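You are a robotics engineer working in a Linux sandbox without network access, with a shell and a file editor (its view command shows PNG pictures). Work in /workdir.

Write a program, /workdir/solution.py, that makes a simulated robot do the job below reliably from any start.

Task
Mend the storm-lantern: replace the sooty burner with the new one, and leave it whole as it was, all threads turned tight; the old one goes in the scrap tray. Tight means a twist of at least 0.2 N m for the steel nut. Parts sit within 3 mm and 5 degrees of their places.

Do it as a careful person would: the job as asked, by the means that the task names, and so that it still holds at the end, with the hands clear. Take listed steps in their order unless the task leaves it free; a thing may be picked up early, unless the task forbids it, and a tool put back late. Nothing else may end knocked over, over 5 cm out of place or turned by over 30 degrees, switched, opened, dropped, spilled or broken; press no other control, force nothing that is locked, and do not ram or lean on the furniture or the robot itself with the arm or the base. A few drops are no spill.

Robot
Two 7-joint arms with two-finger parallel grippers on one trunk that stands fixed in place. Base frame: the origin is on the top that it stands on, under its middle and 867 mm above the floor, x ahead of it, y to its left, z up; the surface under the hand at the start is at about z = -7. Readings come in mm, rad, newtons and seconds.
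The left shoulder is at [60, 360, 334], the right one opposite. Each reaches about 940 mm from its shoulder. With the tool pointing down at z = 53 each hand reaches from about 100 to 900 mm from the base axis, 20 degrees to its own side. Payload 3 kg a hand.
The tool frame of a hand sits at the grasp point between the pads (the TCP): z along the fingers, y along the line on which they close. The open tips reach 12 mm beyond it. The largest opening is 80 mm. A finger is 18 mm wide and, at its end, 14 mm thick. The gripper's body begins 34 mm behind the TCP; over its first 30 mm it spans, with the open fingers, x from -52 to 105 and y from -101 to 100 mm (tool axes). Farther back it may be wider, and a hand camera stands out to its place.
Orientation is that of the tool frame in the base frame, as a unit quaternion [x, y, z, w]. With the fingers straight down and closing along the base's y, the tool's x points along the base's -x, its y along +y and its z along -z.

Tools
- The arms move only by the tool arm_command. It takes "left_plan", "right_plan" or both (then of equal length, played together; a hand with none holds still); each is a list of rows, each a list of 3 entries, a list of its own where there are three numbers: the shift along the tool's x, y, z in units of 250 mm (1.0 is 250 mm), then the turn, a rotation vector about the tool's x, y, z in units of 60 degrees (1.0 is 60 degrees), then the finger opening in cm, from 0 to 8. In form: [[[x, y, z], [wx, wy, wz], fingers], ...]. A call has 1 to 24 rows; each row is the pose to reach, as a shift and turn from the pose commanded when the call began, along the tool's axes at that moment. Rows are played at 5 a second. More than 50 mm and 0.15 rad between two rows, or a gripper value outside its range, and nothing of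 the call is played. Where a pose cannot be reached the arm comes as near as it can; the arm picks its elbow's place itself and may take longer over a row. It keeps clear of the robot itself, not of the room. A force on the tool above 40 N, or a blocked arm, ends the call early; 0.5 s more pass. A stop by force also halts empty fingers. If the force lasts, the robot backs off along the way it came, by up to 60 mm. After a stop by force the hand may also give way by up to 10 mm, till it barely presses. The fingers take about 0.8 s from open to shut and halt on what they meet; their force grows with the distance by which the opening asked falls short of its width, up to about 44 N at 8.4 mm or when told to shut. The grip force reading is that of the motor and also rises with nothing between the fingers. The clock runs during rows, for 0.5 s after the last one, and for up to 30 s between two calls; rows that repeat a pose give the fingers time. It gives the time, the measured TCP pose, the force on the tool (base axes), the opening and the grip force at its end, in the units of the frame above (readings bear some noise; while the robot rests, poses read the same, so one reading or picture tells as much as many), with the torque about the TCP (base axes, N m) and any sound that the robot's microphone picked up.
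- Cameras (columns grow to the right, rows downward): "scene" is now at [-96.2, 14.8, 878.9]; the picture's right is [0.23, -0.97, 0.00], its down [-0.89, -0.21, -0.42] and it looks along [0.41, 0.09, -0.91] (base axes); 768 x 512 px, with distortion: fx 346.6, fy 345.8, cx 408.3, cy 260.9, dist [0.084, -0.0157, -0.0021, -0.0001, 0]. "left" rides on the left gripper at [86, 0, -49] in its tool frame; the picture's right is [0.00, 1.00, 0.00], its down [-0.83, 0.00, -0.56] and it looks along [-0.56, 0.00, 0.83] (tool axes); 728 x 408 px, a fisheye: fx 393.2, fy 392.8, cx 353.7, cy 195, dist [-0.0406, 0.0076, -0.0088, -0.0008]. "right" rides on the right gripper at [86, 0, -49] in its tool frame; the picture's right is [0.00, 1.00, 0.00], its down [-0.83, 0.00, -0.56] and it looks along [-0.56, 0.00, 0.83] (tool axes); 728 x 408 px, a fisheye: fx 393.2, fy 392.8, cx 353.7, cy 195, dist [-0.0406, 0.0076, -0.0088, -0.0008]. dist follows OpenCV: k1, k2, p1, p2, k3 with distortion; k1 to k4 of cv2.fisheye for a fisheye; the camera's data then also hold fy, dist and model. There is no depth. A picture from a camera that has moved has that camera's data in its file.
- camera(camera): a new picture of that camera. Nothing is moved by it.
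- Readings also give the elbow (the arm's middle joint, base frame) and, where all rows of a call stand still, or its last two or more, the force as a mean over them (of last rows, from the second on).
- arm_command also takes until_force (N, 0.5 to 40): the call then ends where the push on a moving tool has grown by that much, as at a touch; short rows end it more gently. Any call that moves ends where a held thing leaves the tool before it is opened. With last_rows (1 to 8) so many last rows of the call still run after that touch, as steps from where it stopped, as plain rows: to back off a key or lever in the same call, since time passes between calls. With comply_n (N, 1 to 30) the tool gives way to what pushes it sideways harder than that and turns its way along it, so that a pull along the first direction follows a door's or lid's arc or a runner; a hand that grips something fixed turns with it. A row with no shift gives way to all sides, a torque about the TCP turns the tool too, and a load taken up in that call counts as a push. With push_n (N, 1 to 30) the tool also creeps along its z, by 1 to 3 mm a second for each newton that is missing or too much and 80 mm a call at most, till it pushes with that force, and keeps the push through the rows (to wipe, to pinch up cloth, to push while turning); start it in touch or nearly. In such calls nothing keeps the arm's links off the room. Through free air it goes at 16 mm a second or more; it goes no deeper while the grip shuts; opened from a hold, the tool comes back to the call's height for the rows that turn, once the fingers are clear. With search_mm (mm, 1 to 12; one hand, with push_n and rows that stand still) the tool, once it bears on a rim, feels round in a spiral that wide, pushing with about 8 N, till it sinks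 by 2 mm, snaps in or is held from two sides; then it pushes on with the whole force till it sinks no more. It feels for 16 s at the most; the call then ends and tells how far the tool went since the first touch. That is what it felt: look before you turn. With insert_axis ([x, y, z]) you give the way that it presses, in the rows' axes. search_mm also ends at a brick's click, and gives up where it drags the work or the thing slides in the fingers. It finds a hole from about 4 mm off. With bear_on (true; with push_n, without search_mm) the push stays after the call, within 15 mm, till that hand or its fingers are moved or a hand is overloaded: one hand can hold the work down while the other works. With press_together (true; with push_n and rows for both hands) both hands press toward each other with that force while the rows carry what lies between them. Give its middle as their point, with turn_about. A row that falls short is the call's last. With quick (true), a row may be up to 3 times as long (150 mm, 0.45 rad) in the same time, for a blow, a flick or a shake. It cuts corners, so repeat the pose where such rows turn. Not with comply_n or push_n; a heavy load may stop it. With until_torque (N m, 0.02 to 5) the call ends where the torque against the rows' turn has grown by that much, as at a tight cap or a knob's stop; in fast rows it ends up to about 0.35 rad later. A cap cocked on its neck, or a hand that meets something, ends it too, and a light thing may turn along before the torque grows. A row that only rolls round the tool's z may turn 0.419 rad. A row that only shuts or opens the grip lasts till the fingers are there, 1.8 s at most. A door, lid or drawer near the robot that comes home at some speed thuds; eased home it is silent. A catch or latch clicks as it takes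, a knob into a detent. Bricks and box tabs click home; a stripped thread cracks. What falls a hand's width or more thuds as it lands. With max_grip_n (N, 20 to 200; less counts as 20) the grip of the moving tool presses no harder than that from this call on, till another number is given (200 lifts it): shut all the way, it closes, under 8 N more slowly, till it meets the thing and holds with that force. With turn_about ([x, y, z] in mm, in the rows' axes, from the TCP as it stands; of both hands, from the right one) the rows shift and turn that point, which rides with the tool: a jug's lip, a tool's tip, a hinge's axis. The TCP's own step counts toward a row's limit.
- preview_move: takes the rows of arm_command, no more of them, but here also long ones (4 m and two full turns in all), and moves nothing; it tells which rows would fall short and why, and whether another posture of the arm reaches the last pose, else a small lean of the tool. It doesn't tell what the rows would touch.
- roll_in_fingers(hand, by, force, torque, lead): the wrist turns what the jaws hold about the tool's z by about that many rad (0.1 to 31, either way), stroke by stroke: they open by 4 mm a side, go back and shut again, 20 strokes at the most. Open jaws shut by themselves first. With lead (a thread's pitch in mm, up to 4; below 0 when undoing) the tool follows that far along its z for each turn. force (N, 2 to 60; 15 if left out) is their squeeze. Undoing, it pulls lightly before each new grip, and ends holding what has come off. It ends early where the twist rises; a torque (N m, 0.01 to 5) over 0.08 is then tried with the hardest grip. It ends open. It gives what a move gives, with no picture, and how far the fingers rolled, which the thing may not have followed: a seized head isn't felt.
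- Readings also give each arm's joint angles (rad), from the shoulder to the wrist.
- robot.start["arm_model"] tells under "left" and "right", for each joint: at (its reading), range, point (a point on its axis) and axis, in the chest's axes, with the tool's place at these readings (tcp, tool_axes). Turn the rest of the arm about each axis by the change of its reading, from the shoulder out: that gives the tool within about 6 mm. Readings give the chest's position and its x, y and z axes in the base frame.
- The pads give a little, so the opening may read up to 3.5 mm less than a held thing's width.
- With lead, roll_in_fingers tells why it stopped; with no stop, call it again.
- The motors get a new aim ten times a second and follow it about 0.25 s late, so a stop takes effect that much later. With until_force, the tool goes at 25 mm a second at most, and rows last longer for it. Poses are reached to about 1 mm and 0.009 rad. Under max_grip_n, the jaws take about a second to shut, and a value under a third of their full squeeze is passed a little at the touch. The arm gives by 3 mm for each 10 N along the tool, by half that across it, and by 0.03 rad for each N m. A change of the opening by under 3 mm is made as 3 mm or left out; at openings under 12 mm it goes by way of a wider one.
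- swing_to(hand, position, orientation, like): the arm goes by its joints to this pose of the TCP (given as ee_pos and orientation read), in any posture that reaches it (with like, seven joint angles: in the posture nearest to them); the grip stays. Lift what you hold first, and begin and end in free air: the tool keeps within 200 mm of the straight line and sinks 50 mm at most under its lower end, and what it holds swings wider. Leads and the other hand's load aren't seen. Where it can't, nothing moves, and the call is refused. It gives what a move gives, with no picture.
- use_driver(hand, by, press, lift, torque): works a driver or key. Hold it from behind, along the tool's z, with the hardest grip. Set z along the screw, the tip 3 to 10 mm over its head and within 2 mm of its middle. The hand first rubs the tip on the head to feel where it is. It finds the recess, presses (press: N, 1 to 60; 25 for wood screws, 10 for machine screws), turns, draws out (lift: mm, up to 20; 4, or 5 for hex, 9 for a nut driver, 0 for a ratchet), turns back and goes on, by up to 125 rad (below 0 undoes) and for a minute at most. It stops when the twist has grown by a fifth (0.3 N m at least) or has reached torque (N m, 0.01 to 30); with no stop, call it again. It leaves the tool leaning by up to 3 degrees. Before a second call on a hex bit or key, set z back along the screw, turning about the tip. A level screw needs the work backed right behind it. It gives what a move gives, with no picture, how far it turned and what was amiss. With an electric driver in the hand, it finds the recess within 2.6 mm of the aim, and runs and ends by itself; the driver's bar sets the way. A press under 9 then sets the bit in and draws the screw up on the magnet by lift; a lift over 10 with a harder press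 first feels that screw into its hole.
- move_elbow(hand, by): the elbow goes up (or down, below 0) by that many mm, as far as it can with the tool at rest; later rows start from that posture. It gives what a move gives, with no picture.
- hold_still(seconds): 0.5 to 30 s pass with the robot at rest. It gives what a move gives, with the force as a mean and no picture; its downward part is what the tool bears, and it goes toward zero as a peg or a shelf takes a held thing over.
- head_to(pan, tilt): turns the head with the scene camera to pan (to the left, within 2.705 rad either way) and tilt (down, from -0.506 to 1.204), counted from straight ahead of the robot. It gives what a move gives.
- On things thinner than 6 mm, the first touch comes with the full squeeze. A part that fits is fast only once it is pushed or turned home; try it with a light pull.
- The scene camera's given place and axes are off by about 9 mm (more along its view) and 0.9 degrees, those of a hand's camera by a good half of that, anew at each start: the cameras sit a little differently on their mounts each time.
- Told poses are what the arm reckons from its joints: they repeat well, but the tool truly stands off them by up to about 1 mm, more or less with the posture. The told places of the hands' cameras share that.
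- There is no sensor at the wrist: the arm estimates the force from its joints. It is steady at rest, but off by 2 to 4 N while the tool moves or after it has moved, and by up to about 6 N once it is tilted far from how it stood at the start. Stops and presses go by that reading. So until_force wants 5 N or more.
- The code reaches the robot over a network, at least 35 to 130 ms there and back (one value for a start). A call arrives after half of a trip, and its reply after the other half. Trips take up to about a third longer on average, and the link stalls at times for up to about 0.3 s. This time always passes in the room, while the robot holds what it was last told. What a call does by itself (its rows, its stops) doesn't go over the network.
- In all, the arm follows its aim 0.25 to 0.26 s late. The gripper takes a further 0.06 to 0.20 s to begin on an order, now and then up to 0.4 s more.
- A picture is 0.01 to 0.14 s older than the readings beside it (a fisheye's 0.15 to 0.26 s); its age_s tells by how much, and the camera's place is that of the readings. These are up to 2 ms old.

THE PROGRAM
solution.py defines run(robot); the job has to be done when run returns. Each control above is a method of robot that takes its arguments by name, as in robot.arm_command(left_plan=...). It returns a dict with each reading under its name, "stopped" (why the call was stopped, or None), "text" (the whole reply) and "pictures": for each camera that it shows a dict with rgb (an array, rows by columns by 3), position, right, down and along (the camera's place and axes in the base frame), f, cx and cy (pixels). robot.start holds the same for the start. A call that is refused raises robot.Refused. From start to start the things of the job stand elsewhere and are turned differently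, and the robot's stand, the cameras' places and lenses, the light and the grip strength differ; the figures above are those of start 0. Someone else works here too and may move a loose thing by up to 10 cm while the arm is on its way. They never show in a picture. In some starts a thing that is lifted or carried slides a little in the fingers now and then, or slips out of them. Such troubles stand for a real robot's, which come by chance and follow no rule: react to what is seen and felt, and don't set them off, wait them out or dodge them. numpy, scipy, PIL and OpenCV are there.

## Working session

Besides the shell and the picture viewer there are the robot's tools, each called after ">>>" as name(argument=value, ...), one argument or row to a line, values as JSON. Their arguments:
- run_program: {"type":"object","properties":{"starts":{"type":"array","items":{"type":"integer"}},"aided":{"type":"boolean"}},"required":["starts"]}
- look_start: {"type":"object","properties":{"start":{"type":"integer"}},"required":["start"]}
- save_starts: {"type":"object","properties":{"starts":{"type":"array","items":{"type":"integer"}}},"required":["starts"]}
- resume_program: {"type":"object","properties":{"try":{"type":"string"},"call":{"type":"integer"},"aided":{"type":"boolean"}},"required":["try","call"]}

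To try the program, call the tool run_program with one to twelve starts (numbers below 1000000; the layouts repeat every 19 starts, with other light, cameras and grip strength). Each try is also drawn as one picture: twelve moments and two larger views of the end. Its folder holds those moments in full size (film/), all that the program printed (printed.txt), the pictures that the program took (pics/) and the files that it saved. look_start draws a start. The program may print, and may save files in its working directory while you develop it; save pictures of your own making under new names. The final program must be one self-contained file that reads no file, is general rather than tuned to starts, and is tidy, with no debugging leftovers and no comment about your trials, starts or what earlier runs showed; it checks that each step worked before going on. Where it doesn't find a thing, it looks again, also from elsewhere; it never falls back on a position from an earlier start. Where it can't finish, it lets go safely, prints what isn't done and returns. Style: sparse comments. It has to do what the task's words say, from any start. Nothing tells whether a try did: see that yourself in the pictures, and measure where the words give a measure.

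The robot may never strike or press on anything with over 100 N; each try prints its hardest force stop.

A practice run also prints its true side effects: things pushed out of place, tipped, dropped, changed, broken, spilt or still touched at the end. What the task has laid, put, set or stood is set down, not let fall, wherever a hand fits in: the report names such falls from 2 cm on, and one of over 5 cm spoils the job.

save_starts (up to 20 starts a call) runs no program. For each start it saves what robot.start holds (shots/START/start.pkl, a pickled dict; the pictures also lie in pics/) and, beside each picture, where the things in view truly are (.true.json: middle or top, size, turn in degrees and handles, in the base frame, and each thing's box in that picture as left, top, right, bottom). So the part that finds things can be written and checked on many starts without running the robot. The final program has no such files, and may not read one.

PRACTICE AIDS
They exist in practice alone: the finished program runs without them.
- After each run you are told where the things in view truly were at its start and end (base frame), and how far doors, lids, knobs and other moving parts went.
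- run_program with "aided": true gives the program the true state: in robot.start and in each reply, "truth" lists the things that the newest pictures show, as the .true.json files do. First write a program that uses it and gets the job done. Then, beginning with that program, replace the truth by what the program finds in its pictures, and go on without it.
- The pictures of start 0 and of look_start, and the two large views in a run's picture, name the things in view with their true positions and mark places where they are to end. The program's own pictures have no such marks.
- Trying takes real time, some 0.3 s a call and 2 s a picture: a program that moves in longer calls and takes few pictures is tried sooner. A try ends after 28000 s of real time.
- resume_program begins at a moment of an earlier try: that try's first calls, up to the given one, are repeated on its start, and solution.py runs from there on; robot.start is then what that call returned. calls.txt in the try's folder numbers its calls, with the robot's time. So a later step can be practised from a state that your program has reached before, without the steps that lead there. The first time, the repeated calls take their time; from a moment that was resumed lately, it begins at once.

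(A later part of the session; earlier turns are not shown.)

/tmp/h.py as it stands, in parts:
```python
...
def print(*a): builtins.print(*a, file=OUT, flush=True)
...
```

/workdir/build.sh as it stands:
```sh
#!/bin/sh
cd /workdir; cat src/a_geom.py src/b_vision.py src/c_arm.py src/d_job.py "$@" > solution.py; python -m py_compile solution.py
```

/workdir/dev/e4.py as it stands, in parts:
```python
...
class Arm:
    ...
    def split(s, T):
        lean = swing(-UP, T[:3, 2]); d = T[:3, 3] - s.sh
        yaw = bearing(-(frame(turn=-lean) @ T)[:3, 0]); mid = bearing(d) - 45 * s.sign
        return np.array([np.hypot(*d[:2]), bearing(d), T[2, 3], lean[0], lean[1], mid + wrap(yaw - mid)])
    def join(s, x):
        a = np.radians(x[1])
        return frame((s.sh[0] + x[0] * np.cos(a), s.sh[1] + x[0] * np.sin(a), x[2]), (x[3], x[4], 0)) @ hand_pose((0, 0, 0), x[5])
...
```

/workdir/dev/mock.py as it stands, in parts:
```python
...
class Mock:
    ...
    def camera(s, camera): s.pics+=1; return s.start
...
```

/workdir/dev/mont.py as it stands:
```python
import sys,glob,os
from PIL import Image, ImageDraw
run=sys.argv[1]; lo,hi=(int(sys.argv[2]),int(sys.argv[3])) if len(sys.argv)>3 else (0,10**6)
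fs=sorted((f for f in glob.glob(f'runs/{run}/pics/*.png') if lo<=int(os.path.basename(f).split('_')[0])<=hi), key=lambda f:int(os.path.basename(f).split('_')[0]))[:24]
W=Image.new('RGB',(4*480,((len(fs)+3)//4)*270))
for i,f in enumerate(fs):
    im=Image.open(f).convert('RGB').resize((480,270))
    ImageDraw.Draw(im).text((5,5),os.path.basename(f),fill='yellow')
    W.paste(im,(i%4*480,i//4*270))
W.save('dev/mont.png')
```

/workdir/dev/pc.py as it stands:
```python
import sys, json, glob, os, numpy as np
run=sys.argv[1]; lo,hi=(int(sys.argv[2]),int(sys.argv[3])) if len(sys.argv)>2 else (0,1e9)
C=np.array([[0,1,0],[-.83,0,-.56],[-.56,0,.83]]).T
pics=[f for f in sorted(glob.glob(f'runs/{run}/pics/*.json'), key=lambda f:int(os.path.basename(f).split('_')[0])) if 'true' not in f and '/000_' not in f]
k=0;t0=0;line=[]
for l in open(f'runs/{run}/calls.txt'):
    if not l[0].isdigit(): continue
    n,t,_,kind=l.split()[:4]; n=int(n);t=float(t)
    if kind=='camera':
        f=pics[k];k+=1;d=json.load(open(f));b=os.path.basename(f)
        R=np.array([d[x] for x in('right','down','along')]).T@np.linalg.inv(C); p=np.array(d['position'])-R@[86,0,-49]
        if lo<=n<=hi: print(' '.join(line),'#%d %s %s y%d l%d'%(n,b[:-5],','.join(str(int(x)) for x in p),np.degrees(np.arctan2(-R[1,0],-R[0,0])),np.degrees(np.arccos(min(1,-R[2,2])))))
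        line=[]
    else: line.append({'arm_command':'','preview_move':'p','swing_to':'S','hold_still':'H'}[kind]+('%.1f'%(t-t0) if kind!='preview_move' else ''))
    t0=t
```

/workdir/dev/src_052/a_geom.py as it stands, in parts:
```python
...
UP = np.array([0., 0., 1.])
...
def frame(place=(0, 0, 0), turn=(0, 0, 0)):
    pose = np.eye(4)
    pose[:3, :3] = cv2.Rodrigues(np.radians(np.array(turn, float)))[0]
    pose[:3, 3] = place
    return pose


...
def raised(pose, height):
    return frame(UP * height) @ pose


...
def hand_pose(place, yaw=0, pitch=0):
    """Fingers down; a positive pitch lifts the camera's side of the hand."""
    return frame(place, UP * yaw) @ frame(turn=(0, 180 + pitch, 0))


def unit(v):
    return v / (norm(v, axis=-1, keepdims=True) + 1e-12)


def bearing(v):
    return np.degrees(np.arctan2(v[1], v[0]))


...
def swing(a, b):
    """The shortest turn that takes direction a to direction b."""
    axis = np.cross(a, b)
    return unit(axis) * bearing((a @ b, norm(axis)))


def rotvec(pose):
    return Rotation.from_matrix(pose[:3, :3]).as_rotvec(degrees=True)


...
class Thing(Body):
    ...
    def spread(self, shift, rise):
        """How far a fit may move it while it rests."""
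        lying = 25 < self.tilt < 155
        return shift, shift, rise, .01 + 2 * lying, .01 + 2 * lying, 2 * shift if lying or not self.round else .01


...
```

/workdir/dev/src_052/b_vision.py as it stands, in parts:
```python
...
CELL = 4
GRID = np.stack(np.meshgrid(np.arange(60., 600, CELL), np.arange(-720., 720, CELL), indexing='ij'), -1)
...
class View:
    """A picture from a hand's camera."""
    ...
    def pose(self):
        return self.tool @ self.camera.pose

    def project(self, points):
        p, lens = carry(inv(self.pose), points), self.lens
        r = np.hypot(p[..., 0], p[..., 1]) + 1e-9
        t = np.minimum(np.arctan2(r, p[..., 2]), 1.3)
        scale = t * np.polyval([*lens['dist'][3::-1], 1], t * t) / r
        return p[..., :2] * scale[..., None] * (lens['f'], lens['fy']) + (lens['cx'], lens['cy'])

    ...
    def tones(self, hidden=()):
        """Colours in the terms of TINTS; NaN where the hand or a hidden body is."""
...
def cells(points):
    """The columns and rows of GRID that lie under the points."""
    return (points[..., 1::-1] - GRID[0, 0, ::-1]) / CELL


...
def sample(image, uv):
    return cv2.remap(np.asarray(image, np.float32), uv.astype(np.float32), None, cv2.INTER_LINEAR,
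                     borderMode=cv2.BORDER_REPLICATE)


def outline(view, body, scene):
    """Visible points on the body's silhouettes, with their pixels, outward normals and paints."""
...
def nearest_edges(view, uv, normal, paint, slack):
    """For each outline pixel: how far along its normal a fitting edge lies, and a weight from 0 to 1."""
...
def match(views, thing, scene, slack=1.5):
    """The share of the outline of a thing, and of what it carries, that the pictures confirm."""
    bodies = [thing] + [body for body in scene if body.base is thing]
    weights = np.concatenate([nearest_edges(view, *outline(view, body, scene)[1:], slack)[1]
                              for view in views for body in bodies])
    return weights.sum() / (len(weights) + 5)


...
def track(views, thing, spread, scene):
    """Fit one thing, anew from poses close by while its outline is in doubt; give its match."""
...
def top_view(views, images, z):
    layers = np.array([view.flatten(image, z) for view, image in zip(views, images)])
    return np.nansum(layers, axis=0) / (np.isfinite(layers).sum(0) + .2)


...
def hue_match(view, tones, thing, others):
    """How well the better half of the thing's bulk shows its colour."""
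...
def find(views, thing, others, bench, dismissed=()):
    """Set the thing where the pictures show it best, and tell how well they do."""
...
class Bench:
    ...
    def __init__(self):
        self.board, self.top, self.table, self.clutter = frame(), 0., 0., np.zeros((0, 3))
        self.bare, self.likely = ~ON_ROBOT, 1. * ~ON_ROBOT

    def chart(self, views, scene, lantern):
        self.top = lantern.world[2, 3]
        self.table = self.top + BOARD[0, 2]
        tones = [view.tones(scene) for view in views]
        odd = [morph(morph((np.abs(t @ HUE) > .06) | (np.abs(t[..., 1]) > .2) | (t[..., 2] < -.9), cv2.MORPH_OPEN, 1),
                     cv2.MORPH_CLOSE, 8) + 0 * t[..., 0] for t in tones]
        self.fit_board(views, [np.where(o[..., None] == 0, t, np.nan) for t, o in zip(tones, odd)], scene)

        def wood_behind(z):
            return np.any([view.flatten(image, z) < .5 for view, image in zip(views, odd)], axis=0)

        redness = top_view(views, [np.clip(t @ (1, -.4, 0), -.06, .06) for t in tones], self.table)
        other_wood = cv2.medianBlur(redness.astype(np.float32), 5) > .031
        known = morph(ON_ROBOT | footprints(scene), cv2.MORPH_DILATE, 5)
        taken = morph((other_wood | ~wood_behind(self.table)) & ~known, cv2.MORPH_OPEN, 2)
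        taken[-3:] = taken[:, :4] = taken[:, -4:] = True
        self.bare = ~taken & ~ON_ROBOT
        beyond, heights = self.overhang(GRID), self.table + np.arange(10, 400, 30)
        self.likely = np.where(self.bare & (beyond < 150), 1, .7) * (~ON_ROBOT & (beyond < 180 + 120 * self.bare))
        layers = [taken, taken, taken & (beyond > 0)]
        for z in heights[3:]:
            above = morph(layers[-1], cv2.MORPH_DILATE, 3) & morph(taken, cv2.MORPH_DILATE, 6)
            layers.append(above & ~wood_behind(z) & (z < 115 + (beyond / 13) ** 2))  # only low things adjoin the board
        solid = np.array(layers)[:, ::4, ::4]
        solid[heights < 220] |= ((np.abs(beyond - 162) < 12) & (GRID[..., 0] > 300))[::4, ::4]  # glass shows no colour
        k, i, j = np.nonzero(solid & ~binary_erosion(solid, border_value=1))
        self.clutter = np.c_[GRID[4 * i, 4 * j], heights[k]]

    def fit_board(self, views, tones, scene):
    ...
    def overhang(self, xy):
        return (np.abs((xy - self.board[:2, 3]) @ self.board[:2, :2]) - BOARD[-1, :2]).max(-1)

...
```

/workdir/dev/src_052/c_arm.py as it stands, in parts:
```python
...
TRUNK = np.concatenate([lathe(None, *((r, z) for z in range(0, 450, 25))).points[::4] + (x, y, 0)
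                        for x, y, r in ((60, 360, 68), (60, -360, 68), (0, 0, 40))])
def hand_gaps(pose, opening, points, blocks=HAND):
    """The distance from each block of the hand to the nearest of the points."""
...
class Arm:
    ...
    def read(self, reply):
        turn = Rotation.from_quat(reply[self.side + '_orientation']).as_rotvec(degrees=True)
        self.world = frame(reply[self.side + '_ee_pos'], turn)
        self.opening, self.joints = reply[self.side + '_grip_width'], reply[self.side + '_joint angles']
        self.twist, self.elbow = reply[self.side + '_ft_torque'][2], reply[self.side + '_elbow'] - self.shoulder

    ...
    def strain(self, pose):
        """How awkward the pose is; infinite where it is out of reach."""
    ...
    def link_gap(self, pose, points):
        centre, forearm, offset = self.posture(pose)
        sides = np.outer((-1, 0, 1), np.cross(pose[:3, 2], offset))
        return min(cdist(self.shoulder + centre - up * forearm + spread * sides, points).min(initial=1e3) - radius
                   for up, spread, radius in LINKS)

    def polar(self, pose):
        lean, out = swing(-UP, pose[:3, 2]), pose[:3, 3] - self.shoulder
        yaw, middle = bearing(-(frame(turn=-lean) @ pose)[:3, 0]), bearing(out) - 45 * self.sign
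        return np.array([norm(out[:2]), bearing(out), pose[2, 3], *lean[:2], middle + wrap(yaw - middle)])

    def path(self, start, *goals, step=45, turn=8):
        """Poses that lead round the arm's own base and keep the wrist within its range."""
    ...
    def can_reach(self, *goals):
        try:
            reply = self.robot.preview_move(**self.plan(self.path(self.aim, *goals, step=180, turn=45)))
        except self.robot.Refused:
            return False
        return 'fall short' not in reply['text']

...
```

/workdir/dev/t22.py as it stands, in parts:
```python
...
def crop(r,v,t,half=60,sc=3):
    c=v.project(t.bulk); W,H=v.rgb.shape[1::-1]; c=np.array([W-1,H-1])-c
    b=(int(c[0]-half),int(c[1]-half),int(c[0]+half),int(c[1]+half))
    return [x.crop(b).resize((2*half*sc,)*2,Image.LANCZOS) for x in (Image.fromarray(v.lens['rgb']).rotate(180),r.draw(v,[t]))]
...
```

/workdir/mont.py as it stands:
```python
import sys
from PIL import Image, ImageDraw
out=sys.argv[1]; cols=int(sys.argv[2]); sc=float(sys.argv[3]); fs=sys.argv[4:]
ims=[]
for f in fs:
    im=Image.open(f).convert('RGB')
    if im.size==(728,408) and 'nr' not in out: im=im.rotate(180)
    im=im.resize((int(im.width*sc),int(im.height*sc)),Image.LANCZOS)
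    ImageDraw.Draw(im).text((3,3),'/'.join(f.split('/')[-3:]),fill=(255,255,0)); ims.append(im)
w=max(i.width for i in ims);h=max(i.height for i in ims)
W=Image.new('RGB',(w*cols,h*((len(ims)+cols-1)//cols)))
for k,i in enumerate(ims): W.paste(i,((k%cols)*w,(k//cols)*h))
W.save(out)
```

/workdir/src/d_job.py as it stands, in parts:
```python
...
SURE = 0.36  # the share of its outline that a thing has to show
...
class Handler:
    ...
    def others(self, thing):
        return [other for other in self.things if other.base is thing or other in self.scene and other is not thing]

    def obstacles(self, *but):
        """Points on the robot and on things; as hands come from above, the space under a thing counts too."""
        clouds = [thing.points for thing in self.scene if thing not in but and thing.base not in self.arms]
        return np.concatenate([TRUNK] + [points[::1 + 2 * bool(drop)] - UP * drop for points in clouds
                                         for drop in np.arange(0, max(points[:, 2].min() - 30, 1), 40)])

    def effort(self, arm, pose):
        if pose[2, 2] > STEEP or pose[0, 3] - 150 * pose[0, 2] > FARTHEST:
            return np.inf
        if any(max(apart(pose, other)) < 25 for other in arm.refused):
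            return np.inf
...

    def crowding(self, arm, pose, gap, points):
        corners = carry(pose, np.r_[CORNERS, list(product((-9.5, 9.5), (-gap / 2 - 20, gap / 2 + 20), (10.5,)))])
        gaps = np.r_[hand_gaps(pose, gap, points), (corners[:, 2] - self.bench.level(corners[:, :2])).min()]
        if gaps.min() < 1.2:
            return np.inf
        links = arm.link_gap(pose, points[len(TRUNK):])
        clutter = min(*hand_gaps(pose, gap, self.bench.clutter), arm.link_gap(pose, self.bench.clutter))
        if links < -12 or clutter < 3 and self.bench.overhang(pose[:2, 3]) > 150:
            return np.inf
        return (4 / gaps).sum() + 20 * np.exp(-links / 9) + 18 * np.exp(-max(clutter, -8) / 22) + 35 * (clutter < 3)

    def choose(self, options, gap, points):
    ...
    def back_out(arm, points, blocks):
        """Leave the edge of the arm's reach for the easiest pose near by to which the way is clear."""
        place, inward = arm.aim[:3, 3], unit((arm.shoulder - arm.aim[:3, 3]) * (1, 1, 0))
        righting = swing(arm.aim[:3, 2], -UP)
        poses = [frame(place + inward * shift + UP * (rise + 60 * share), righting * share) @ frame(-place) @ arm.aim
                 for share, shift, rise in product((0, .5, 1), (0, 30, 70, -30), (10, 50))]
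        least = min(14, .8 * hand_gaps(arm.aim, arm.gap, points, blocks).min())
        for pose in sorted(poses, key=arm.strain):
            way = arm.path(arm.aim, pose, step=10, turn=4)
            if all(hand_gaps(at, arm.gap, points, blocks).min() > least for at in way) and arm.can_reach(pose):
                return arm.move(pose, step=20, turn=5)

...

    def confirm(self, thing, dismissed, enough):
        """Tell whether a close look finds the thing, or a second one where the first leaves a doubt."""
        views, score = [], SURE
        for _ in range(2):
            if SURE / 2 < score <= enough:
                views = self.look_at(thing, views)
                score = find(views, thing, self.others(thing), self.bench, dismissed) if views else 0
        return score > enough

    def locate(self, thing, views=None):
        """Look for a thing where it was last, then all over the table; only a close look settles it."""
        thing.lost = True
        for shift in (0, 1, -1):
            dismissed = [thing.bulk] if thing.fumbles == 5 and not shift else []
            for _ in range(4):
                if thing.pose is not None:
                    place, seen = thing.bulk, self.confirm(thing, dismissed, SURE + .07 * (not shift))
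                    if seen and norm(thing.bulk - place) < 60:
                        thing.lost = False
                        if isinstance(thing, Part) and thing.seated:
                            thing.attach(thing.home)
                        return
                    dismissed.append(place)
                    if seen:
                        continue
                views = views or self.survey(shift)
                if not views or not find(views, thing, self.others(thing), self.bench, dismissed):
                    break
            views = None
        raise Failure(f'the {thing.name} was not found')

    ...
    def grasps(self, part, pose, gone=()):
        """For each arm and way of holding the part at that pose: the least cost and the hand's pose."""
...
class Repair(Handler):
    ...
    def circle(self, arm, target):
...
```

```bash
cd /workdir; cat runs/053_start167/pics/097_right.json; echo; ls runs/053_start167/pics | grep true | head; cat > dev/ld.py <<'EOF'
import pickle, glob, sys, time, json, os
SRC=os.environ.get('SRC','src')
exec(''.join(open(SRC+'/'+f).read() for f in ('a_geom.py','b_vision.py','c_arm.py','d_job.py')))
from PIL import Image, ImageDraw
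np.set_printoptions(precision=2, suppress=True, linewidth=200)
def new_job():
    class R:
        start=pickle.load(open('shots/1/start.pkl','rb')); Refused=Exception
    return Repair(R)
def load(j,f,opening=80):
    d=json.load(open(f[:-4]+'.json')); d['rgb']=np.array(Image.open(f).convert('RGB'))
    arm=j.arms['right' in os.path.basename(f)]
    told=frame(d['position'],rotvec(np.array([d[k] for k in ('right','down','along')]).T))
    v=View(d,told@inv(arm.camera.pose),arm.camera,opening); v.file=f; return v
def pics(run):
    return sorted([f for f in glob.glob(f'runs/{run}/pics/*.png') if '/000_' not in f],key=lambda f:int(f.split('/')[-1].split('_')[0]))
def draw(v,things,scene):
    im=v.lens['rgb'].copy()
    for t in things:
        _,uv,nm,pt=outline(v,t,scene); _,w=nearest_edges(v,uv,nm,pt,1.5)
        for p,x in zip(uv,w): cv2.circle(im,tuple(np.round(p).astype(int)),0,(int(255*(1-x)),int(255*x),0),-1)
    return Image.fromarray(im)
def sheet(ims,cols,sc=1,out='v/a.png'):
    ims=[i.resize((int(i.width*sc),int(i.height*sc)),Image.LANCZOS) for i in ims]; w=max(i.width for i in ims); h=max(i.height for i in ims)
    W=Image.new('RGB',(w*cols,h*((len(ims)+cols-1)//cols)))
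    for k,i in enumerate(ims): W.paste(i,((k%cols)*w,(k//cols)*h))
    W.save(out)
EOF
cat > dev/t60.py <<'EOF'
exec(open('dev/ld.py').read())
j=new_job(); F=pics('053_start167'); V=[load(j,f) for f in F[:4]]
print('lantern',find(V,j.lantern,j.others(j.lantern),j.bench),j.lantern.pose[:3,3]); j.lantern.lost=False
for t in (j.new,j.tray):
    s=find(V,t,j.others(t),j.bench); t.lost=s==0; print(t.name,s,t.bulk,t.tilt)
j.bench.chart(V,j.scene,j.lantern)
print('board',j.bench.board[:3,3],bearing(j.bench.board[:3,0]),'overhang',j.bench.overhang(np.array([366.,363])),'likely',sample(j.bench.likely,cells(np.array([366.,363,10]))[None,None]))
first=j.new.pose; ims=[]
for n in ('097','102','130'):
    v=load(j,[f for f in F if '/'+n in f][0]); j.new.pose=first; j.new.lost=True
    s=find([v],j.new,j.others(j.new),j.bench)
    print(n,'score %.2f'%s,j.new.bulk,'tilt %.0f'%j.new.tilt,'match %.2f'%match([v],j.new,[j.new]),'hue %.2f'%hue_match(v,v.tones(),j.new,j.others(j.new)))
    c=v.project(j.new.bulk).astype(int); box=(c[0]-60,c[1]-60,c[0]+60,c[1]+60)
    ims.append(draw(v,[j.new],[j.new]).crop(box))
    j.new.pose=frame((366,363,j.bench.table)); s=track([v],j.new,j.new.spread(8,4),[j.new])
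    print('   upright: match %.2f'%s,j.new.bulk,'hue %.2f'%hue_match(v,v.tones(),j.new,j.others(j.new)))
    ims.append(draw(v,[j.new],[j.new]).crop(box))
    if n=='097':
        T=v.tones()
        for p in ((352,105),(370,125),(378,97),(355,132),(300,100)): print(p,v.lens['rgb'][p[1],p[0]],T[p[1],p[0]])
sheet(ims,6,2)
EOF
python dev/t60.py
```

```text
{"position": [238.3, 312.1, 173.4], "right": [-0.3423, 0.9397, 0.0013], "down": [0.5514, 0.1998, 0.8099], "along": [0.7608, 0.2779, -0.5865], "f": 393.2, "cx": 353.7, "cy": 195.0, "fy": 392.8, "dist": [-0.0406, 0.0076, -0.0088, -0.0008], "model": "fisheye", "age_s": 0.22}
lantern 0.3576458387490524 [231.43 146.46  -5.33]
new burner 0.4677718171636225 [365.31 362.89  22.67] 121.64806550867094
scrap tray 0.5174028766260856 [ 274.88 -174.49    6.85] 7.308122877867442e-05
board [236.    92.    -5.33] 1.0 overhang 46.709802514834706 likely [[1.]]
097 score 0.16 [362.17 366.21  19.3 ] tilt 122 match 0.42 hue 0.26
   upright: match 0.25 [371.4  368.14   6.46] hue 0.36
(352, 105) [245 214  99] [-0.08  0.36  0.45]
(370, 125) [253 253 174] [-0.22  0.    0.69]
(378, 97) [255 255 198] [-0.22 -0.12  0.73]
(355, 132) [169 127  65] [0.05 0.25 0.03]
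(300, 100) [138 110  75] [-0.01 -0.02 -0.01]
102 score 0.13 [391.97 358.66   2.71] tilt 90 match 0.19 hue 0.48
   upright: match 0.27 [371.6  368.59   6.26] hue 0.26
130 score 0.15 [390.22 357.6    2.67] tilt 90 match 0.21 hue 0.50
   upright: match 0.27 [371.82 368.55   6.02] hue 0.33
```

View /workdir/v/a.png

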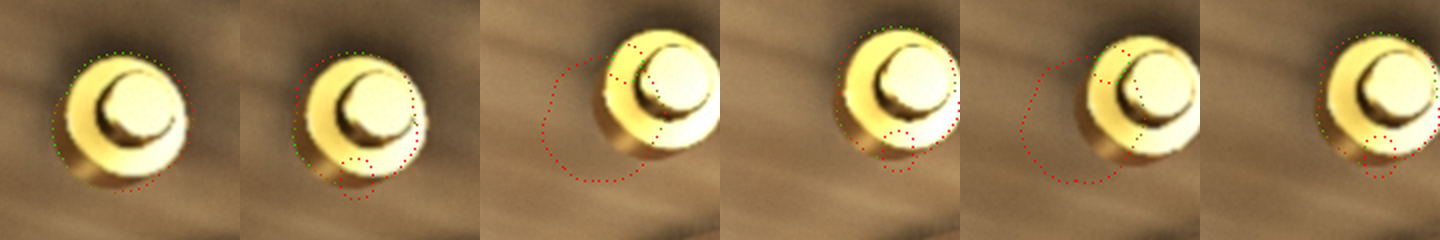

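```bash
cd /workdir; cat > dev/t61.py <<'EOF'
exec(open('dev/ld.py').read())
j=new_job(); F=pics('053_start160'); V=[load(j,f) for f in F[:4]]
find(V,j.lantern,j.others(j.lantern),j.bench); j.lantern.lost=False
for t in (j.new,j.tray):
    s=find(V,t,j.others(t),j.bench); t.lost=s==0
j.bench.chart(V,j.scene,j.lantern)
j.new.pose=frame((240,-100,j.bench.top))
arm=j.arms[0]; arm.aim=load(j,F[-1]).tool; arm.gap=48
points=np.r_[j.obstacles(),j.bench.clutter]
for up in (0,15):
    aim=raised(arm.aim,up); now=hand_gaps(aim,arm.gap,points); print('gaps',now)
    place, inward = aim[:3, 3], unit((arm.shoulder - aim[:3, 3]) * (1, 1, 0)); righting = swing(aim[:3, 2], -UP)
    out=[]
    for share, shift, rise in product((0, .5, 1), (0, 30, 70, -30), (10, 50)):
        pose=frame(place + inward * shift + UP * (rise + 60 * share), righting * share) @ frame(-place) @ aim
        G=np.array([hand_gaps(at,arm.gap,points) for at in arm.path(aim,pose,step=10,turn=4)])
        out.append((round(arm.strain(pose),1),share,shift,rise,bool(G.min()>min(14,.8*now.min())),bool((G>=np.minimum(14,.8*now)).all()),round(arm.link_gap(pose,j.obstacles()[len(TRUNK):]))))
    print('old test passes',sum(o[4] for o in out),'per-block test passes',sum(o[5] for o in out)); print(sorted(out)[:6])
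EOF
python dev/t61.py; cat runs/053_start170/printed.txt | cut -c1-160; python dev/pc.py 053_start170 | sed -n 16,34p | cut -c1-170
```

```text
gaps [ 19.74  41.17  42.22  69.2   51.44  76.   103.18   0.  ]
old test passes 0 per-block test passes 15
[(np.float64(0.0), 1, -30, 10, False, True, 77), (np.float64(0.0), 1, -30, 50, False, True, 117), (np.float64(0.0), 1, 0, 10, False, True, 73), (np.float64(0.0), 1, 0, 50, False, True, 111), (np.float64(0.0), 1, 30, 10, False, False, 68), (np.float64(0.0), 1, 30, 50, False, False, 108)]
gaps [ 28.12  43.64  48.02  77.38  50.73  78.96 102.78   0.  ]
old test passes 1 per-block test passes 18
[(np.float64(0.0), 1, -30, 10, False, True, 92), (np.float64(0.0), 1, -30, 50, False, True, 132), (np.float64(0.0), 1, 0, 10, False, True, 87), (np.float64(0.0), 1, 0, 50, False, True, 126), (np.float64(0.0), 1, 30, 10, False, False, 83), (np.float64(0.0), 1, 30, 50, False, True, 123)]
Trying again: the new burner is not where it was
Trying again: the hand met something
Trying again: the hand met something
Trying again: the hand met something
Trying again: stopped in row 3 (right hand): the force on the tool passed its limit at 40 N (the readings are from after the stop); the commanded pose is now th
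A nut took a twist of 0.33 N m
A nut took a twist of 0.48 N m
The lantern is mended
27.0 S1.2 6.3 4.4 p 1.8 #72 088_right 286,370,168 y99 l20
3.3 5.4 3.6 S0.8 6.2 1.6 p 1.0 S1.5 p 1.8 #84 103_left 272,-90,154 y-100 l2
22.5 6.2 1.6 S1.4 6.5 4.8 p 3.0 #93 114_right 275,410,84 y54 l10
1.3 #95 116_right 275,409,53 y54 l10
1.1 1.0 0.9 1.8 1.6 1.6 6.2 4.4 p 1.8 #106 129_right 380,-39,79 y-30 l10
9.1 2.8 2.5 1.2 1.5 #112 136_right 375,-37,45 y-30 l10
4.7 2.0 p 1.0 #117 142_right 248,164,215 y-32 l2
1.7 1.0 1.0 1.8 1.4 3.3 1.2 2.7 3.7 #127 153_right 248,164,216 y-33 l2
1.6 1.0 1.0 1.8 1.4 3.4 1.2 1.2 3.7 #137 164_right 248,165,217 y-32 l2
1.7 1.0 1.0 1.8 1.6 3.4 1.2 1.2 3.7 #147 175_right 247,165,218 y-32 l2
1.6 2.0 1.6 3.4 1.2 1.2 3.8 #155 184_right 247,164,219 y-32 l2
1.6 2.0 1.6 3.4 1.2 1.2 3.7 #163 192_right 247,164,219 y-32 l2
1.7 2.0 1.4 3.4 1.2 1.2 3.7 #171 201_right 246,164,220 y-32 l2
1.6 2.0 1.6 3.4 1.2 1.2 3.7 #179 210_right 246,164,221 y-32 l2
1.7 2.0 1.6 3.4 1.8 #185 216_right 246,164,204 y-96 l2
4.9 p 1.0 S1.2 S1.5 S2.3 5.4 1.2 p 1.0 S1.2 p 2.2 #199 231_right 200,-60,85 y59 l2
2.9 2.8 2.4 1.2 1.4 #205 238_right 198,-59,50 y59 l2
2.4 3.4 p 1.0 S1.3 S1.4 p 1.1 #214 247_right 248,55,215 y-37 l2
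1.6 0.9 1.0 1.8 1.4 3.4 1.2 2.6 3.7 #224 258_right 249,54,216 y-37 l2
```

```bash
cd /workdir; python dev/pc.py 053_start170 285 470 | cut -c1-150
```

```text
1.5 1.0 1.0 1.8 1.6 3.4 1.2 1.2 3.9 p 1.0 S1.3 S1.8 1.2 #285 323_right 249,54,220 y-37 l2
1.6 1.0 1.0 1.8 1.6 3.4 1.2 1.2 3.7 #295 333_right 249,53,221 y-37 l2
1.5 1.0 1.0 1.8 1.5 3.4 1.9 #303 342_right 249,53,203 y-101 l2
4.0 5.6 1.0 p 1.7 #309 348_right 299,300,83 y60 l2
2.1 2.8 2.8 1.2 1.4 #315 354_right 299,300,50 y60 l2
1.6 1.8 p #319 358_right 247,103,224 y91 l10
1.3 #321 360_right 247,103,202 y91 l10
1.4 1.0 1.0 1.8 1.6 2.4 #328 368_right 247,109,197 y91 l10
2.5 3.2 p 2.0 #333 373_right 399,340,76 y0 l10
2.3 2.8 2.9 1.2 1.4 #339 379_right 392,340,42 y0 l10
3.1 4.2 p 0.9 S1.4 p 1.2 #347 388_right 247,109,225 y133 l2
2.3 #349 390_right 247,111,185 y133 l2
2.1 1.0 1.0 1.8 2.2 1.6 #356 397_right 247,110,161 y133 l2
3.9 1.9 p 1.8 #361 402_right 259,240,168 y120 l2
4.9 2.8 2.7 1.4 1.4 #367 409_right 258,241,135 y120 l2
4.6 1.4 p #371 413_right 247,110,225 y127 l2
1.9 #373 415_right 246,110,105 y127 l2
1.4 1.0 1.0 1.8 1.8 1.6 #380 422_right 248,109,83 y127 l2
2.3 3.6 p 1.8 #385 427_right 272,-91,106 y-123 l2
1.9 2.8 2.6 1.2 1.4 #391 434_right 272,-91,71 y-122 l2
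4.3 3.4 p 1.4 #396 439_right 379,-39,88 y138 l2
9.2 4.8 p 1.0 S1.1 p 1.8 #404 447_right 382,-69,155 y-19 l20
4.0 3.6 p 4.4 #409 453_right 442,-97,88 y83 l2
1.7 #411 455_right 442,-98,57 y83 l2
1.0 1.9 1.2 5.1 1.8 p 1.0 S1.4 p 5.4 1.8 1.3 1.0 2.3 4.4 p 1.0 S1.3 p 1.8 #432 476_right 399,-83,157 y-19 l20
4.1 2.8 p 5.0 #437 482_right 441,-98,88 y53 l2
1.7 #439 484_right 441,-98,58 y53 l2
1.1 1.0 0.9 1.8 1.2 4.6 3.6 p 5.4 0.8 1.0 2.3 5.4 p 1.4 #455 500_right 400,-84,157 y-20 l20
2.0 2.2 p #459 505_right 343,-159,390 y0 l29
2.6 S1.7 p #463 509_right 344,-479,390 y0 l29
2.5 S2.4 2.4 S1.3 S1.5 p #470 516_left 343,479,390 y0 l30
```

```bash
cd /workdir; python dev/pc.py 053_start170 471 540 | cut -c1-150; python dev/mont.py 053_start170 439 545; python - <<'EOF'
from PIL import Image
im=Image.open('/workdir/dev/mont.png'); print(im.size); im.crop((0,0,1920,540)).save('/workdir/v/a.png')
EOF
```

```text
2.4 p #473 519_left 343,159,390 y0 l30
9.2 S2.3 6.4 1.0 p 1.4 #480 526_right 204,107,204 y99 l2
6.3 3.3 p 1.2 #485 532_right 216,93,202 y-160 l2
7.2 2.8 p 1.0 #490 537_right 249,100,215 y119 l2
7.1 1.4 p 1.0 #495 542_right 249,121,211 y99 l2
7.3 1.0 1.2 #499 546_right 245,115,209 y99 l2
1.6 3.1 p #503 550_right 394,-89,389 y24 l30
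2.4 S1.4 S1.3 p #508 555_right 394,-409,389 y24 l29
2.9 S2.2 2.0 S1.5 S1.8 p #515 563_left 393,549,390 y25 l30
2.4 p #518 566_left 393,229,390 y25 l30
5.2 p 1.0 S1.6 S1.9 p 1.8 #526 574_left 398,-82,158 y-20 l20
4.3 5.4 S1.4 4.8 S1.3 p 5.4 2.6 #535 583_right 442,-99,87 y23 l2
1.7 #537 586_right 442,-98,57 y23 l2
(1920, 1080)
```

View /workdir/v/a.png

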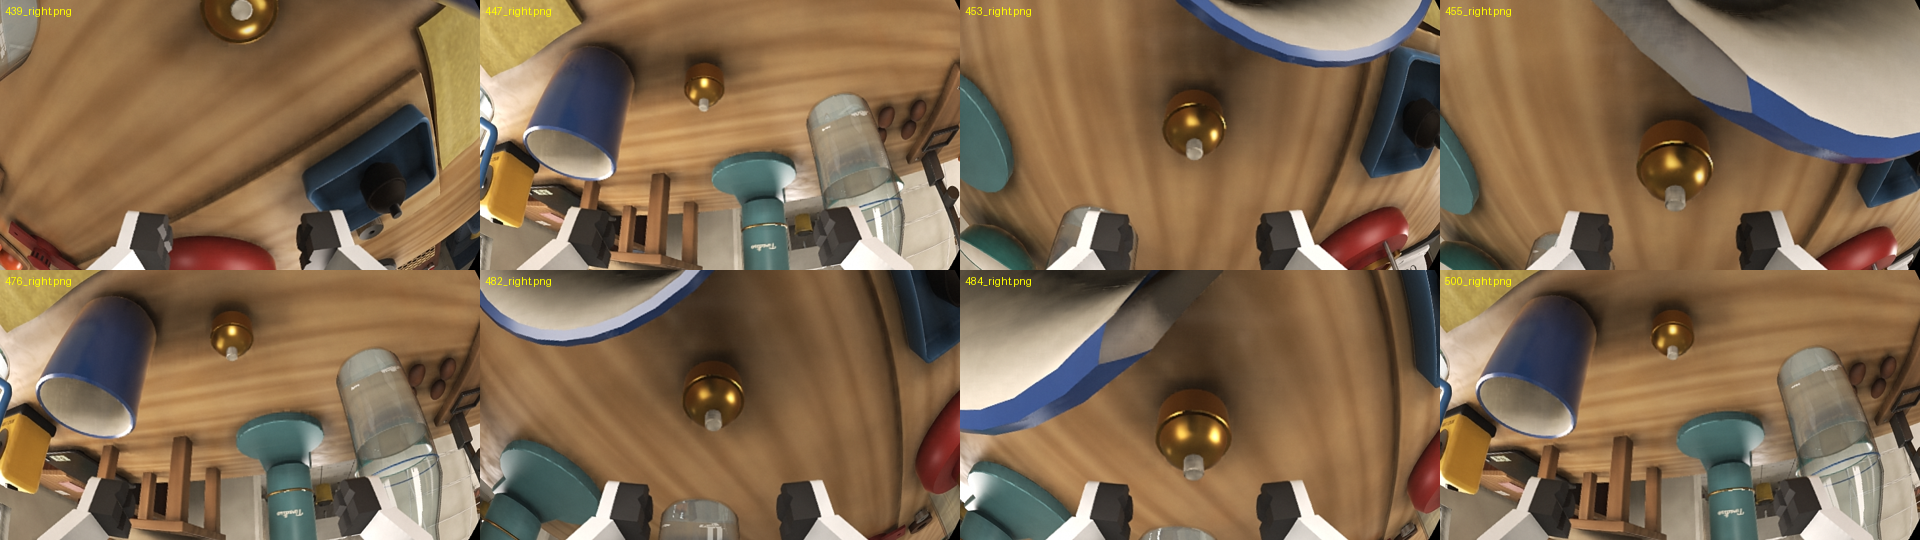

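```bash
cd /workdir; cp -r src dev/src_053; python - <<'EOF'
p='src/d_job.py'; s=open(p).read()
def sub(a,b):
    global s
    assert s.count(a)==1,a
    s=s.replace(a,b)
sub("""        least = min(14, .8 * hand_gaps(arm.aim, arm.gap, points, blocks).min())
""","""        least = np.minimum(14, .8 * hand_gaps(arm.aim, arm.gap, points, blocks))
""")
sub("""            if all(hand_gaps(at, arm.gap, points, blocks).min() > least for at in way) and arm.can_reach(pose):
""","""            if all((hand_gaps(at, arm.gap, points, blocks) >= least).all() for at in way) and arm.can_reach(pose):
""")
sub('''    def confirm(self, thing, dismissed, enough):
        """Tell whether a close look finds the thing, or a second one where the first leaves a doubt."""
        views, score = [], SURE
        for _ in range(2):
            if SURE / 2 < score <= enough:
''','''    def confirm(self, thing, dismissed, thorough):
        """Tell whether a close look finds the thing, or a second one from elsewhere where the first leaves a doubt.
        As glare can hide a thing's colour, a thorough search never gives up after the first."""
        views, score, enough = [], SURE, SURE if thorough else SURE + .07
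        for _ in range(2):
            if score <= enough and (thorough or score > SURE / 2):
''')
sub("self.confirm(thing, dismissed, SURE + .07 * (not shift))","self.confirm(thing, dismissed, thorough=bool(shift))")
open(p,'w').write(s)
EOF
./build.sh
cat > dev/t62.py <<'EOF'
exec(open('dev/ld.py').read())
j=new_job(); F=pics('053_start170'); V=[load(j,f) for f in F[:4]]
find(V,j.lantern,j.others(j.lantern),j.bench); j.lantern.lost=False
for t in (j.new,j.tray):
    s=find(V,t,j.others(t),j.bench); t.lost=s==0
j.bench.chart(V,j.scene,j.lantern); B=j.bench
j.new.pose=frame((442,-98,B.table)); print('overhang',B.overhang(np.array([442.,-98])))
pts=j.obstacles(j.new); j.active=j.arms[1]
for arm in j.arms:
  for pitch in (0,30):
    row=[]
    for yaw in range(-180,180,20):
        h=hand_pose(j.new.centre,yaw,pitch); e=j.effort(arm,h)
        if e<np.inf: row.append('%d:%.0f+%.0f%s'%(yaw,e,j.crowding(arm,h,48,pts),list(map(int,np.flatnonzero(hand_gaps(h,48,B.clutter)<3)))))
    print(arm.side,pitch,' '.join(row))
im=np.nan_to_num(np.dstack([top_view(V,[v.rgb[...,c] for v in V],B.table) for c in range(3)])); im2=im*.6
for p in B.clutter[np.argsort(B.clutter[:,2])]:
    i,k=((p[:2]-GRID[0,0])/CELL).astype(int); im2[i:i+2,k:k+2]=(p[2]*1.2,0,200)
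i,k=((np.array([442,-98])-GRID[0,0])/CELL).astype(int); im2[i-2:i+3,k-2:k+3]=(0,255,0)
sheet([Image.fromarray(np.hstack([im[::-1,::-1],im2[::-1,::-1]]).clip(0,255).astype(np.uint8))],1,2.2)
EOF
python dev/t62.py; python dev/pc.py 053_start170 538 600 | cut -c1-150
```

```text
overhang 118.69726209042145
left 0 -180:1+61[1, 2, 5, 6, 7] -160:1+61[1, 2, 5, 6, 7] -140:1+61[1, 2, 4, 5, 6, 7] -120:1+61[0, 1, 2, 4, 5, 6, 7] -100:1+61[0, 1, 2, 6, 7] -80:1+61[0, 1, 2, 6, 7] -60:1+61[0, 1, 2, 3, 6, 7] -40:1+61[1, 2, 3, 6, 7] -20:1+61[1, 2, 3, 6, 7] 0:1+61[1, 2, 3, 6, 7] 20:1+61[1, 2, 3, 6, 7] 40:2+61[1, 2, 3, 6, 7] 120:2+61[0, 1, 2, 4, 5, 6, 7] 140:1+61[1, 2, 4, 5, 6, 7] 160:1+61[1, 2, 5, 6, 7]
left 30 -160:4+54[1, 2, 4, 5, 7] -140:4+54[1, 2, 4, 5, 7] -120:4+54[0, 1, 2, 3, 4, 6, 7] -100:4+62[0, 1, 2, 3, 6, 7] -80:4+61[0, 1, 2, 6, 7]
right 0 -180:0+57[1, 2, 5, 6, 7] -160:0+57[1, 2, 5, 6, 7] -140:1+57[1, 2, 4, 5, 6, 7] -60:1+57[0, 1, 2, 3, 6, 7] -40:0+57[1, 2, 3, 6, 7] -20:0+57[1, 2, 3, 6, 7] 0:0+57[1, 2, 3, 6, 7] 20:0+57[1, 2, 3, 6, 7] 40:0+57[1, 2, 3, 6, 7] 60:0+57[0, 1, 2, 3, 4, 6, 7] 80:0+57[0, 1, 2, 4, 5, 6, 7] 100:0+57[0, 1, 2, 4, 6, 7] 120:0+57[0, 1, 2, 4, 5, 6, 7] 140:0+57[1, 2, 4, 5, 6, 7] 160:0+57[1, 2, 5, 6, 7]
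right 30 80:3+63[0, 1, 2, 6, 7] 100:3+65[0, 1, 2, 7] 120:3+55[0, 1, 2, 4, 7] 140:3+54[1, 2, 4, 5]
1.0 2.0 1.6 1.6 2.0 3.6 p #545 594_right 247,109,231 y127 l2
2.5 #547 596_right 247,109,88 y127 l2
1.6 1.0 1.0 2.2 1.2 1.4 #554 603_right 248,109,104 y127 l2
3.8 1.5 p 1.2 #559 608_right 259,240,136 y120 l2
1.7 1.0 1.0 1.8 2.4 1.6 2.1 1.8 p 1.0 #570 619_right 248,109,300 y131 l2
5.2 #572 621_right 247,109,168 y131 l2
4.8 1.0 1.0 2.2 1.4 1.4 #579 629_right 248,109,183 y131 l2
2.4 4.2 p 2.0 #584 634_right 394,340,74 y0 l10
1.3 #586 636_right 394,340,41 y0 l10
1.1 1.0 1.0 1.8 1.6 1.6 2.2 3.2 p #596 646_right 248,109,238 y91 l10
2.5 #598 648_right 248,110,202 y91 l10
```

View /workdir/v/a.png

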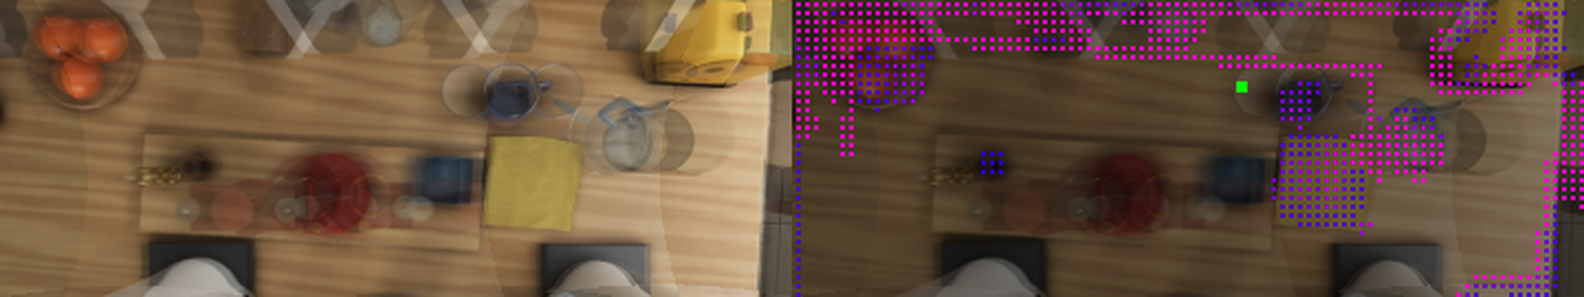

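```bash
cd /workdir; python - <<'EOF'
def edit(p,*pairs):
    s=open(p).read()
    for a,b in pairs:
        assert s.count(a)==1,a
        s=s.replace(a,b)
    open(p,'w').write(s)
edit('src/b_vision.py',
("""        self.board, self.top, self.table, self.clutter = frame(), 0., 0., np.zeros((0, 3))
""","""        self.board, self.top, self.table = frame(), 0., 0.
        self.seen = self.clutter = np.zeros((0, 3))
"""),
("""        redness = top_view(""","""        def crust(filled):
            k, i, j = np.nonzero(filled & ~binary_erosion(filled, border_value=1))
            return np.c_[GRID[4 * i, 4 * j], heights[k]]

        redness = top_view("""),
("""        solid = np.array(layers)[:, ::4, ::4]
""","""        solid = np.array(layers)[:, ::4, ::4]
        self.seen = crust(solid)
"""),
("""        k, i, j = np.nonzero(solid & ~binary_erosion(solid, border_value=1))
        self.clutter = np.c_[GRID[4 * i, 4 * j], heights[k]]
""","""        self.clutter = crust(solid)
"""))
edit('src/d_job.py',
("""        return (4 / gaps).sum() + 20 * np.exp(-links / 9) + 18 * np.exp(-max(clutter, -8) / 22) + 35 * (clutter < 3)
""","""        risk = 35 + 6 * np.exp(-hand_gaps(pose, gap, self.bench.seen) / 10).sum() if clutter < 3 else 0
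        return (4 / gaps).sum() + 20 * np.exp(-links / 9) + 18 * np.exp(-max(clutter, -8) / 22) + risk
"""))
EOF
./build.sh; sed -i 's/hand_gaps(h,48,B.clutter)<3/hand_gaps(h,48,B.seen)<3/' dev/t62.py; cat >> dev/t62.py <<'EOF'
for k,(c,h) in sorted(j.grasps(j.new,j.new.world).items(),key=lambda i:i[1][0])[:8]: print(k[0].side,k[1:],round(c),k[0].polar(h)[3:])
EOF
python dev/t62.py; grep -n "bench" dev/mock.py | cut -c1-260; cat dev/rebench.py; nproc
```

```text
overhang 118.69726209042145
left 0 -180:1+75[1, 2] -160:1+66[] -140:1+64[] -120:1+64[] -100:1+63[] -80:1+63[] -60:1+67[] -40:1+74[1, 2] -20:1+74[1, 2] 0:1+74[1, 2] 20:1+66[] 40:2+67[] 120:2+67[] 140:1+74[1, 2] 160:1+75[1, 2]
left 30 -160:4+74[1, 2, 7] -140:4+71[2, 7] -120:4+77[2, 3, 6, 7] -100:4+83[2, 3, 6, 7] -80:4+79[2, 7]
right 0 -180:0+70[1, 2] -160:0+62[] -140:1+59[] -60:1+63[] -40:0+70[1, 2] -20:0+70[1, 2] 0:0+70[1, 2] 20:0+62[] 40:0+63[] 60:0+68[4] 80:0+70[4, 5] 100:0+64[4] 120:0+63[] 140:0+70[1, 2] 160:0+70[1, 2]
right 30 80:3+72[7] 100:3+75[7] 120:3+59[] 140:3+59[]
right (30, 0) 60 [-22.29 -20.07 132.  ]
right (20, 0) 60 [-14.86 -13.38 132.  ]
right (0, 0) 61 [  0.   0. 108.]
right (10, 0) 62 [  9.78   2.08 -78.  ]
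left (-10, 0) 63 [ -8.66  -5.   -60.  ]
right (-10, 0) 63 [  9.51   3.09 108.  ]
left (10, 0) 63 [  -8.09   -5.88 -234.  ]
right (-20, 0) 64 [-13.38 -14.86 -42.  ]
47:    if os.path.exists(f'dev/bench_{n}.pkl'):
48:        b=pickle.load(open(f'dev/bench_{n}.pkl','rb')); vars(s).update(b if isinstance(b,dict) else vars(b)); return
exec(open('dev/rp.py').read())
done={}
for f in sorted(glob.glob('runs/0*/log.pkl'),reverse=True):
    name=f.split('/')[1]; n=int(name.split('start')[1].split('_')[0])%19
    if n in done: continue
    try:
        r=Run(name); im=bench_pic(r)
    except Exception as e: print(name,repr(e)[:80]); continue
    import json
    T={t['name']:t for g in glob.glob(f'shots/{n}/pics/*.true.json') for t in json.load(open(g))['things']}
    dz=T['red lantern tank']['centre'][2]-92.7-r.B.top; b=r.B
    b.top+=dz; b.table+=dz; b.board=raised(b.board,dz); b.clutter=b.clutter+UP*dz
    done[n]=im.crop((360,0,720,135)); pickle.dump(vars(b),open(f'dev/bench_{n}.pkl','wb'))
sheet([done[k] for k in sorted(done)],4); print(sorted(done))
2
```

```bash
cd /workdir; (FAST=1 timeout 250 python dev/mock.py 8 | tail -3 | cut -c1-250) & (FAST=1 timeout 250 python dev/mock.py 15 | tail -3 | cut -c1-250); wait; diff dev/solution_053.py solution.py; awk 'length>120' solution.py | wc -l; cp solution.py dev/solution_054.py; md5sum solution.py
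```

```text
A nut took a twist of 0.40 N m
The lantern is mended
15 cpu 64 robot 580 calls 309 pics 109 l+:new [364 362] p-21 t121 l-:new [181 -19] p49 t51 r+:new [181 -19] p-1 t51 r-:new [200 -80] p50 r+:nut[216  98] r-:nut[180 -20] r+:nut[244 204] r-:nut[360 -80] r+:hood[230 151] r-:hood[280 -20] r+:chim[230 151
A nut took a twist of 0.40 N m
The lantern is mended
8 cpu 64 robot 566 calls 303 pics 109 l+:new [171 290] p50 l-:new [240 -80] p50 l+:new [240 -80] p40 l-:new [ 240 -120] p40 l+:nut[275 -17] l-:nut[320 200] l+:nut[277  93] l-:nut[ 420 -120] l+:hood[276  38] l-:hood[380 280] l+:chim[276  38] l-:chim[4
637c637,638
<         self.board, self.top, self.table, self.clutter = frame(), 0., 0., np.zeros((0, 3))
---
>         self.board, self.top, self.table = frame(), 0., 0.
>         self.seen = self.clutter = np.zeros((0, 3))
650a652,655
>         def crust(filled):
>             k, i, j = np.nonzero(filled & ~binary_erosion(filled, border_value=1))
>             return np.c_[GRID[4 * i, 4 * j], heights[k]]
> 
663a669
>         self.seen = crust(solid)
665,666c671
<         k, i, j = np.nonzero(solid & ~binary_erosion(solid, border_value=1))
<         self.clutter = np.c_[GRID[4 * i, 4 * j], heights[k]]
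---
>         self.clutter = crust(solid)
984c989,990
<         return (4 / gaps).sum() + 20 * np.exp(-links / 9) + 18 * np.exp(-max(clutter, -8) / 22) + 35 * (clutter < 3)
---
>         risk = 35 + 6 * np.exp(-hand_gaps(pose, gap, self.bench.seen) / 10).sum() if clutter < 3 else 0
>         return (4 / gaps).sum() + 20 * np.exp(-links / 9) + 18 * np.exp(-max(clutter, -8) / 22) + risk
1050c1056
<         least = min(14, .8 * hand_gaps(arm.aim, arm.gap, points, blocks).min())
---
>         least = np.minimum(14, .8 * hand_gaps(arm.aim, arm.gap, points, blocks))
1053c1059
<             if all(hand_gaps(at, arm.gap, points, blocks).min() > least for at in way) and arm.can_reach(pose):
---
>             if all((hand_gaps(at, arm.gap, points, blocks) >= least).all() for at in way) and arm.can_reach(pose):
1082,1084c1088,1091
<     def confirm(self, thing, dismissed, enough):
<         """Tell whether a close look finds the thing, or a second one where the first leaves a doubt."""
<         views, score = [], SURE
---
>     def confirm(self, thing, dismissed, thorough):
>         """Tell whether a close look finds the thing, or a second one from elsewhere where the first leaves a doubt.
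>         As glare can hide a thing's colour, a thorough search never gives up after the first."""
>         views, score, enough = [], SURE, SURE if thorough else SURE + .07
1086c1093
<             if SURE / 2 < score <= enough:
---
>             if score <= enough and (thorough or score > SURE / 2):
1098c1105
<                     place, seen = thing.bulk, self.confirm(thing, dismissed, SURE + .07 * (not shift))
---
>                     place, seen = thing.bulk, self.confirm(thing, dismissed, thorough=bool(shift))
0
a3abc657fb0d9fbcb8250ac6af6a7d20  solution.py
```

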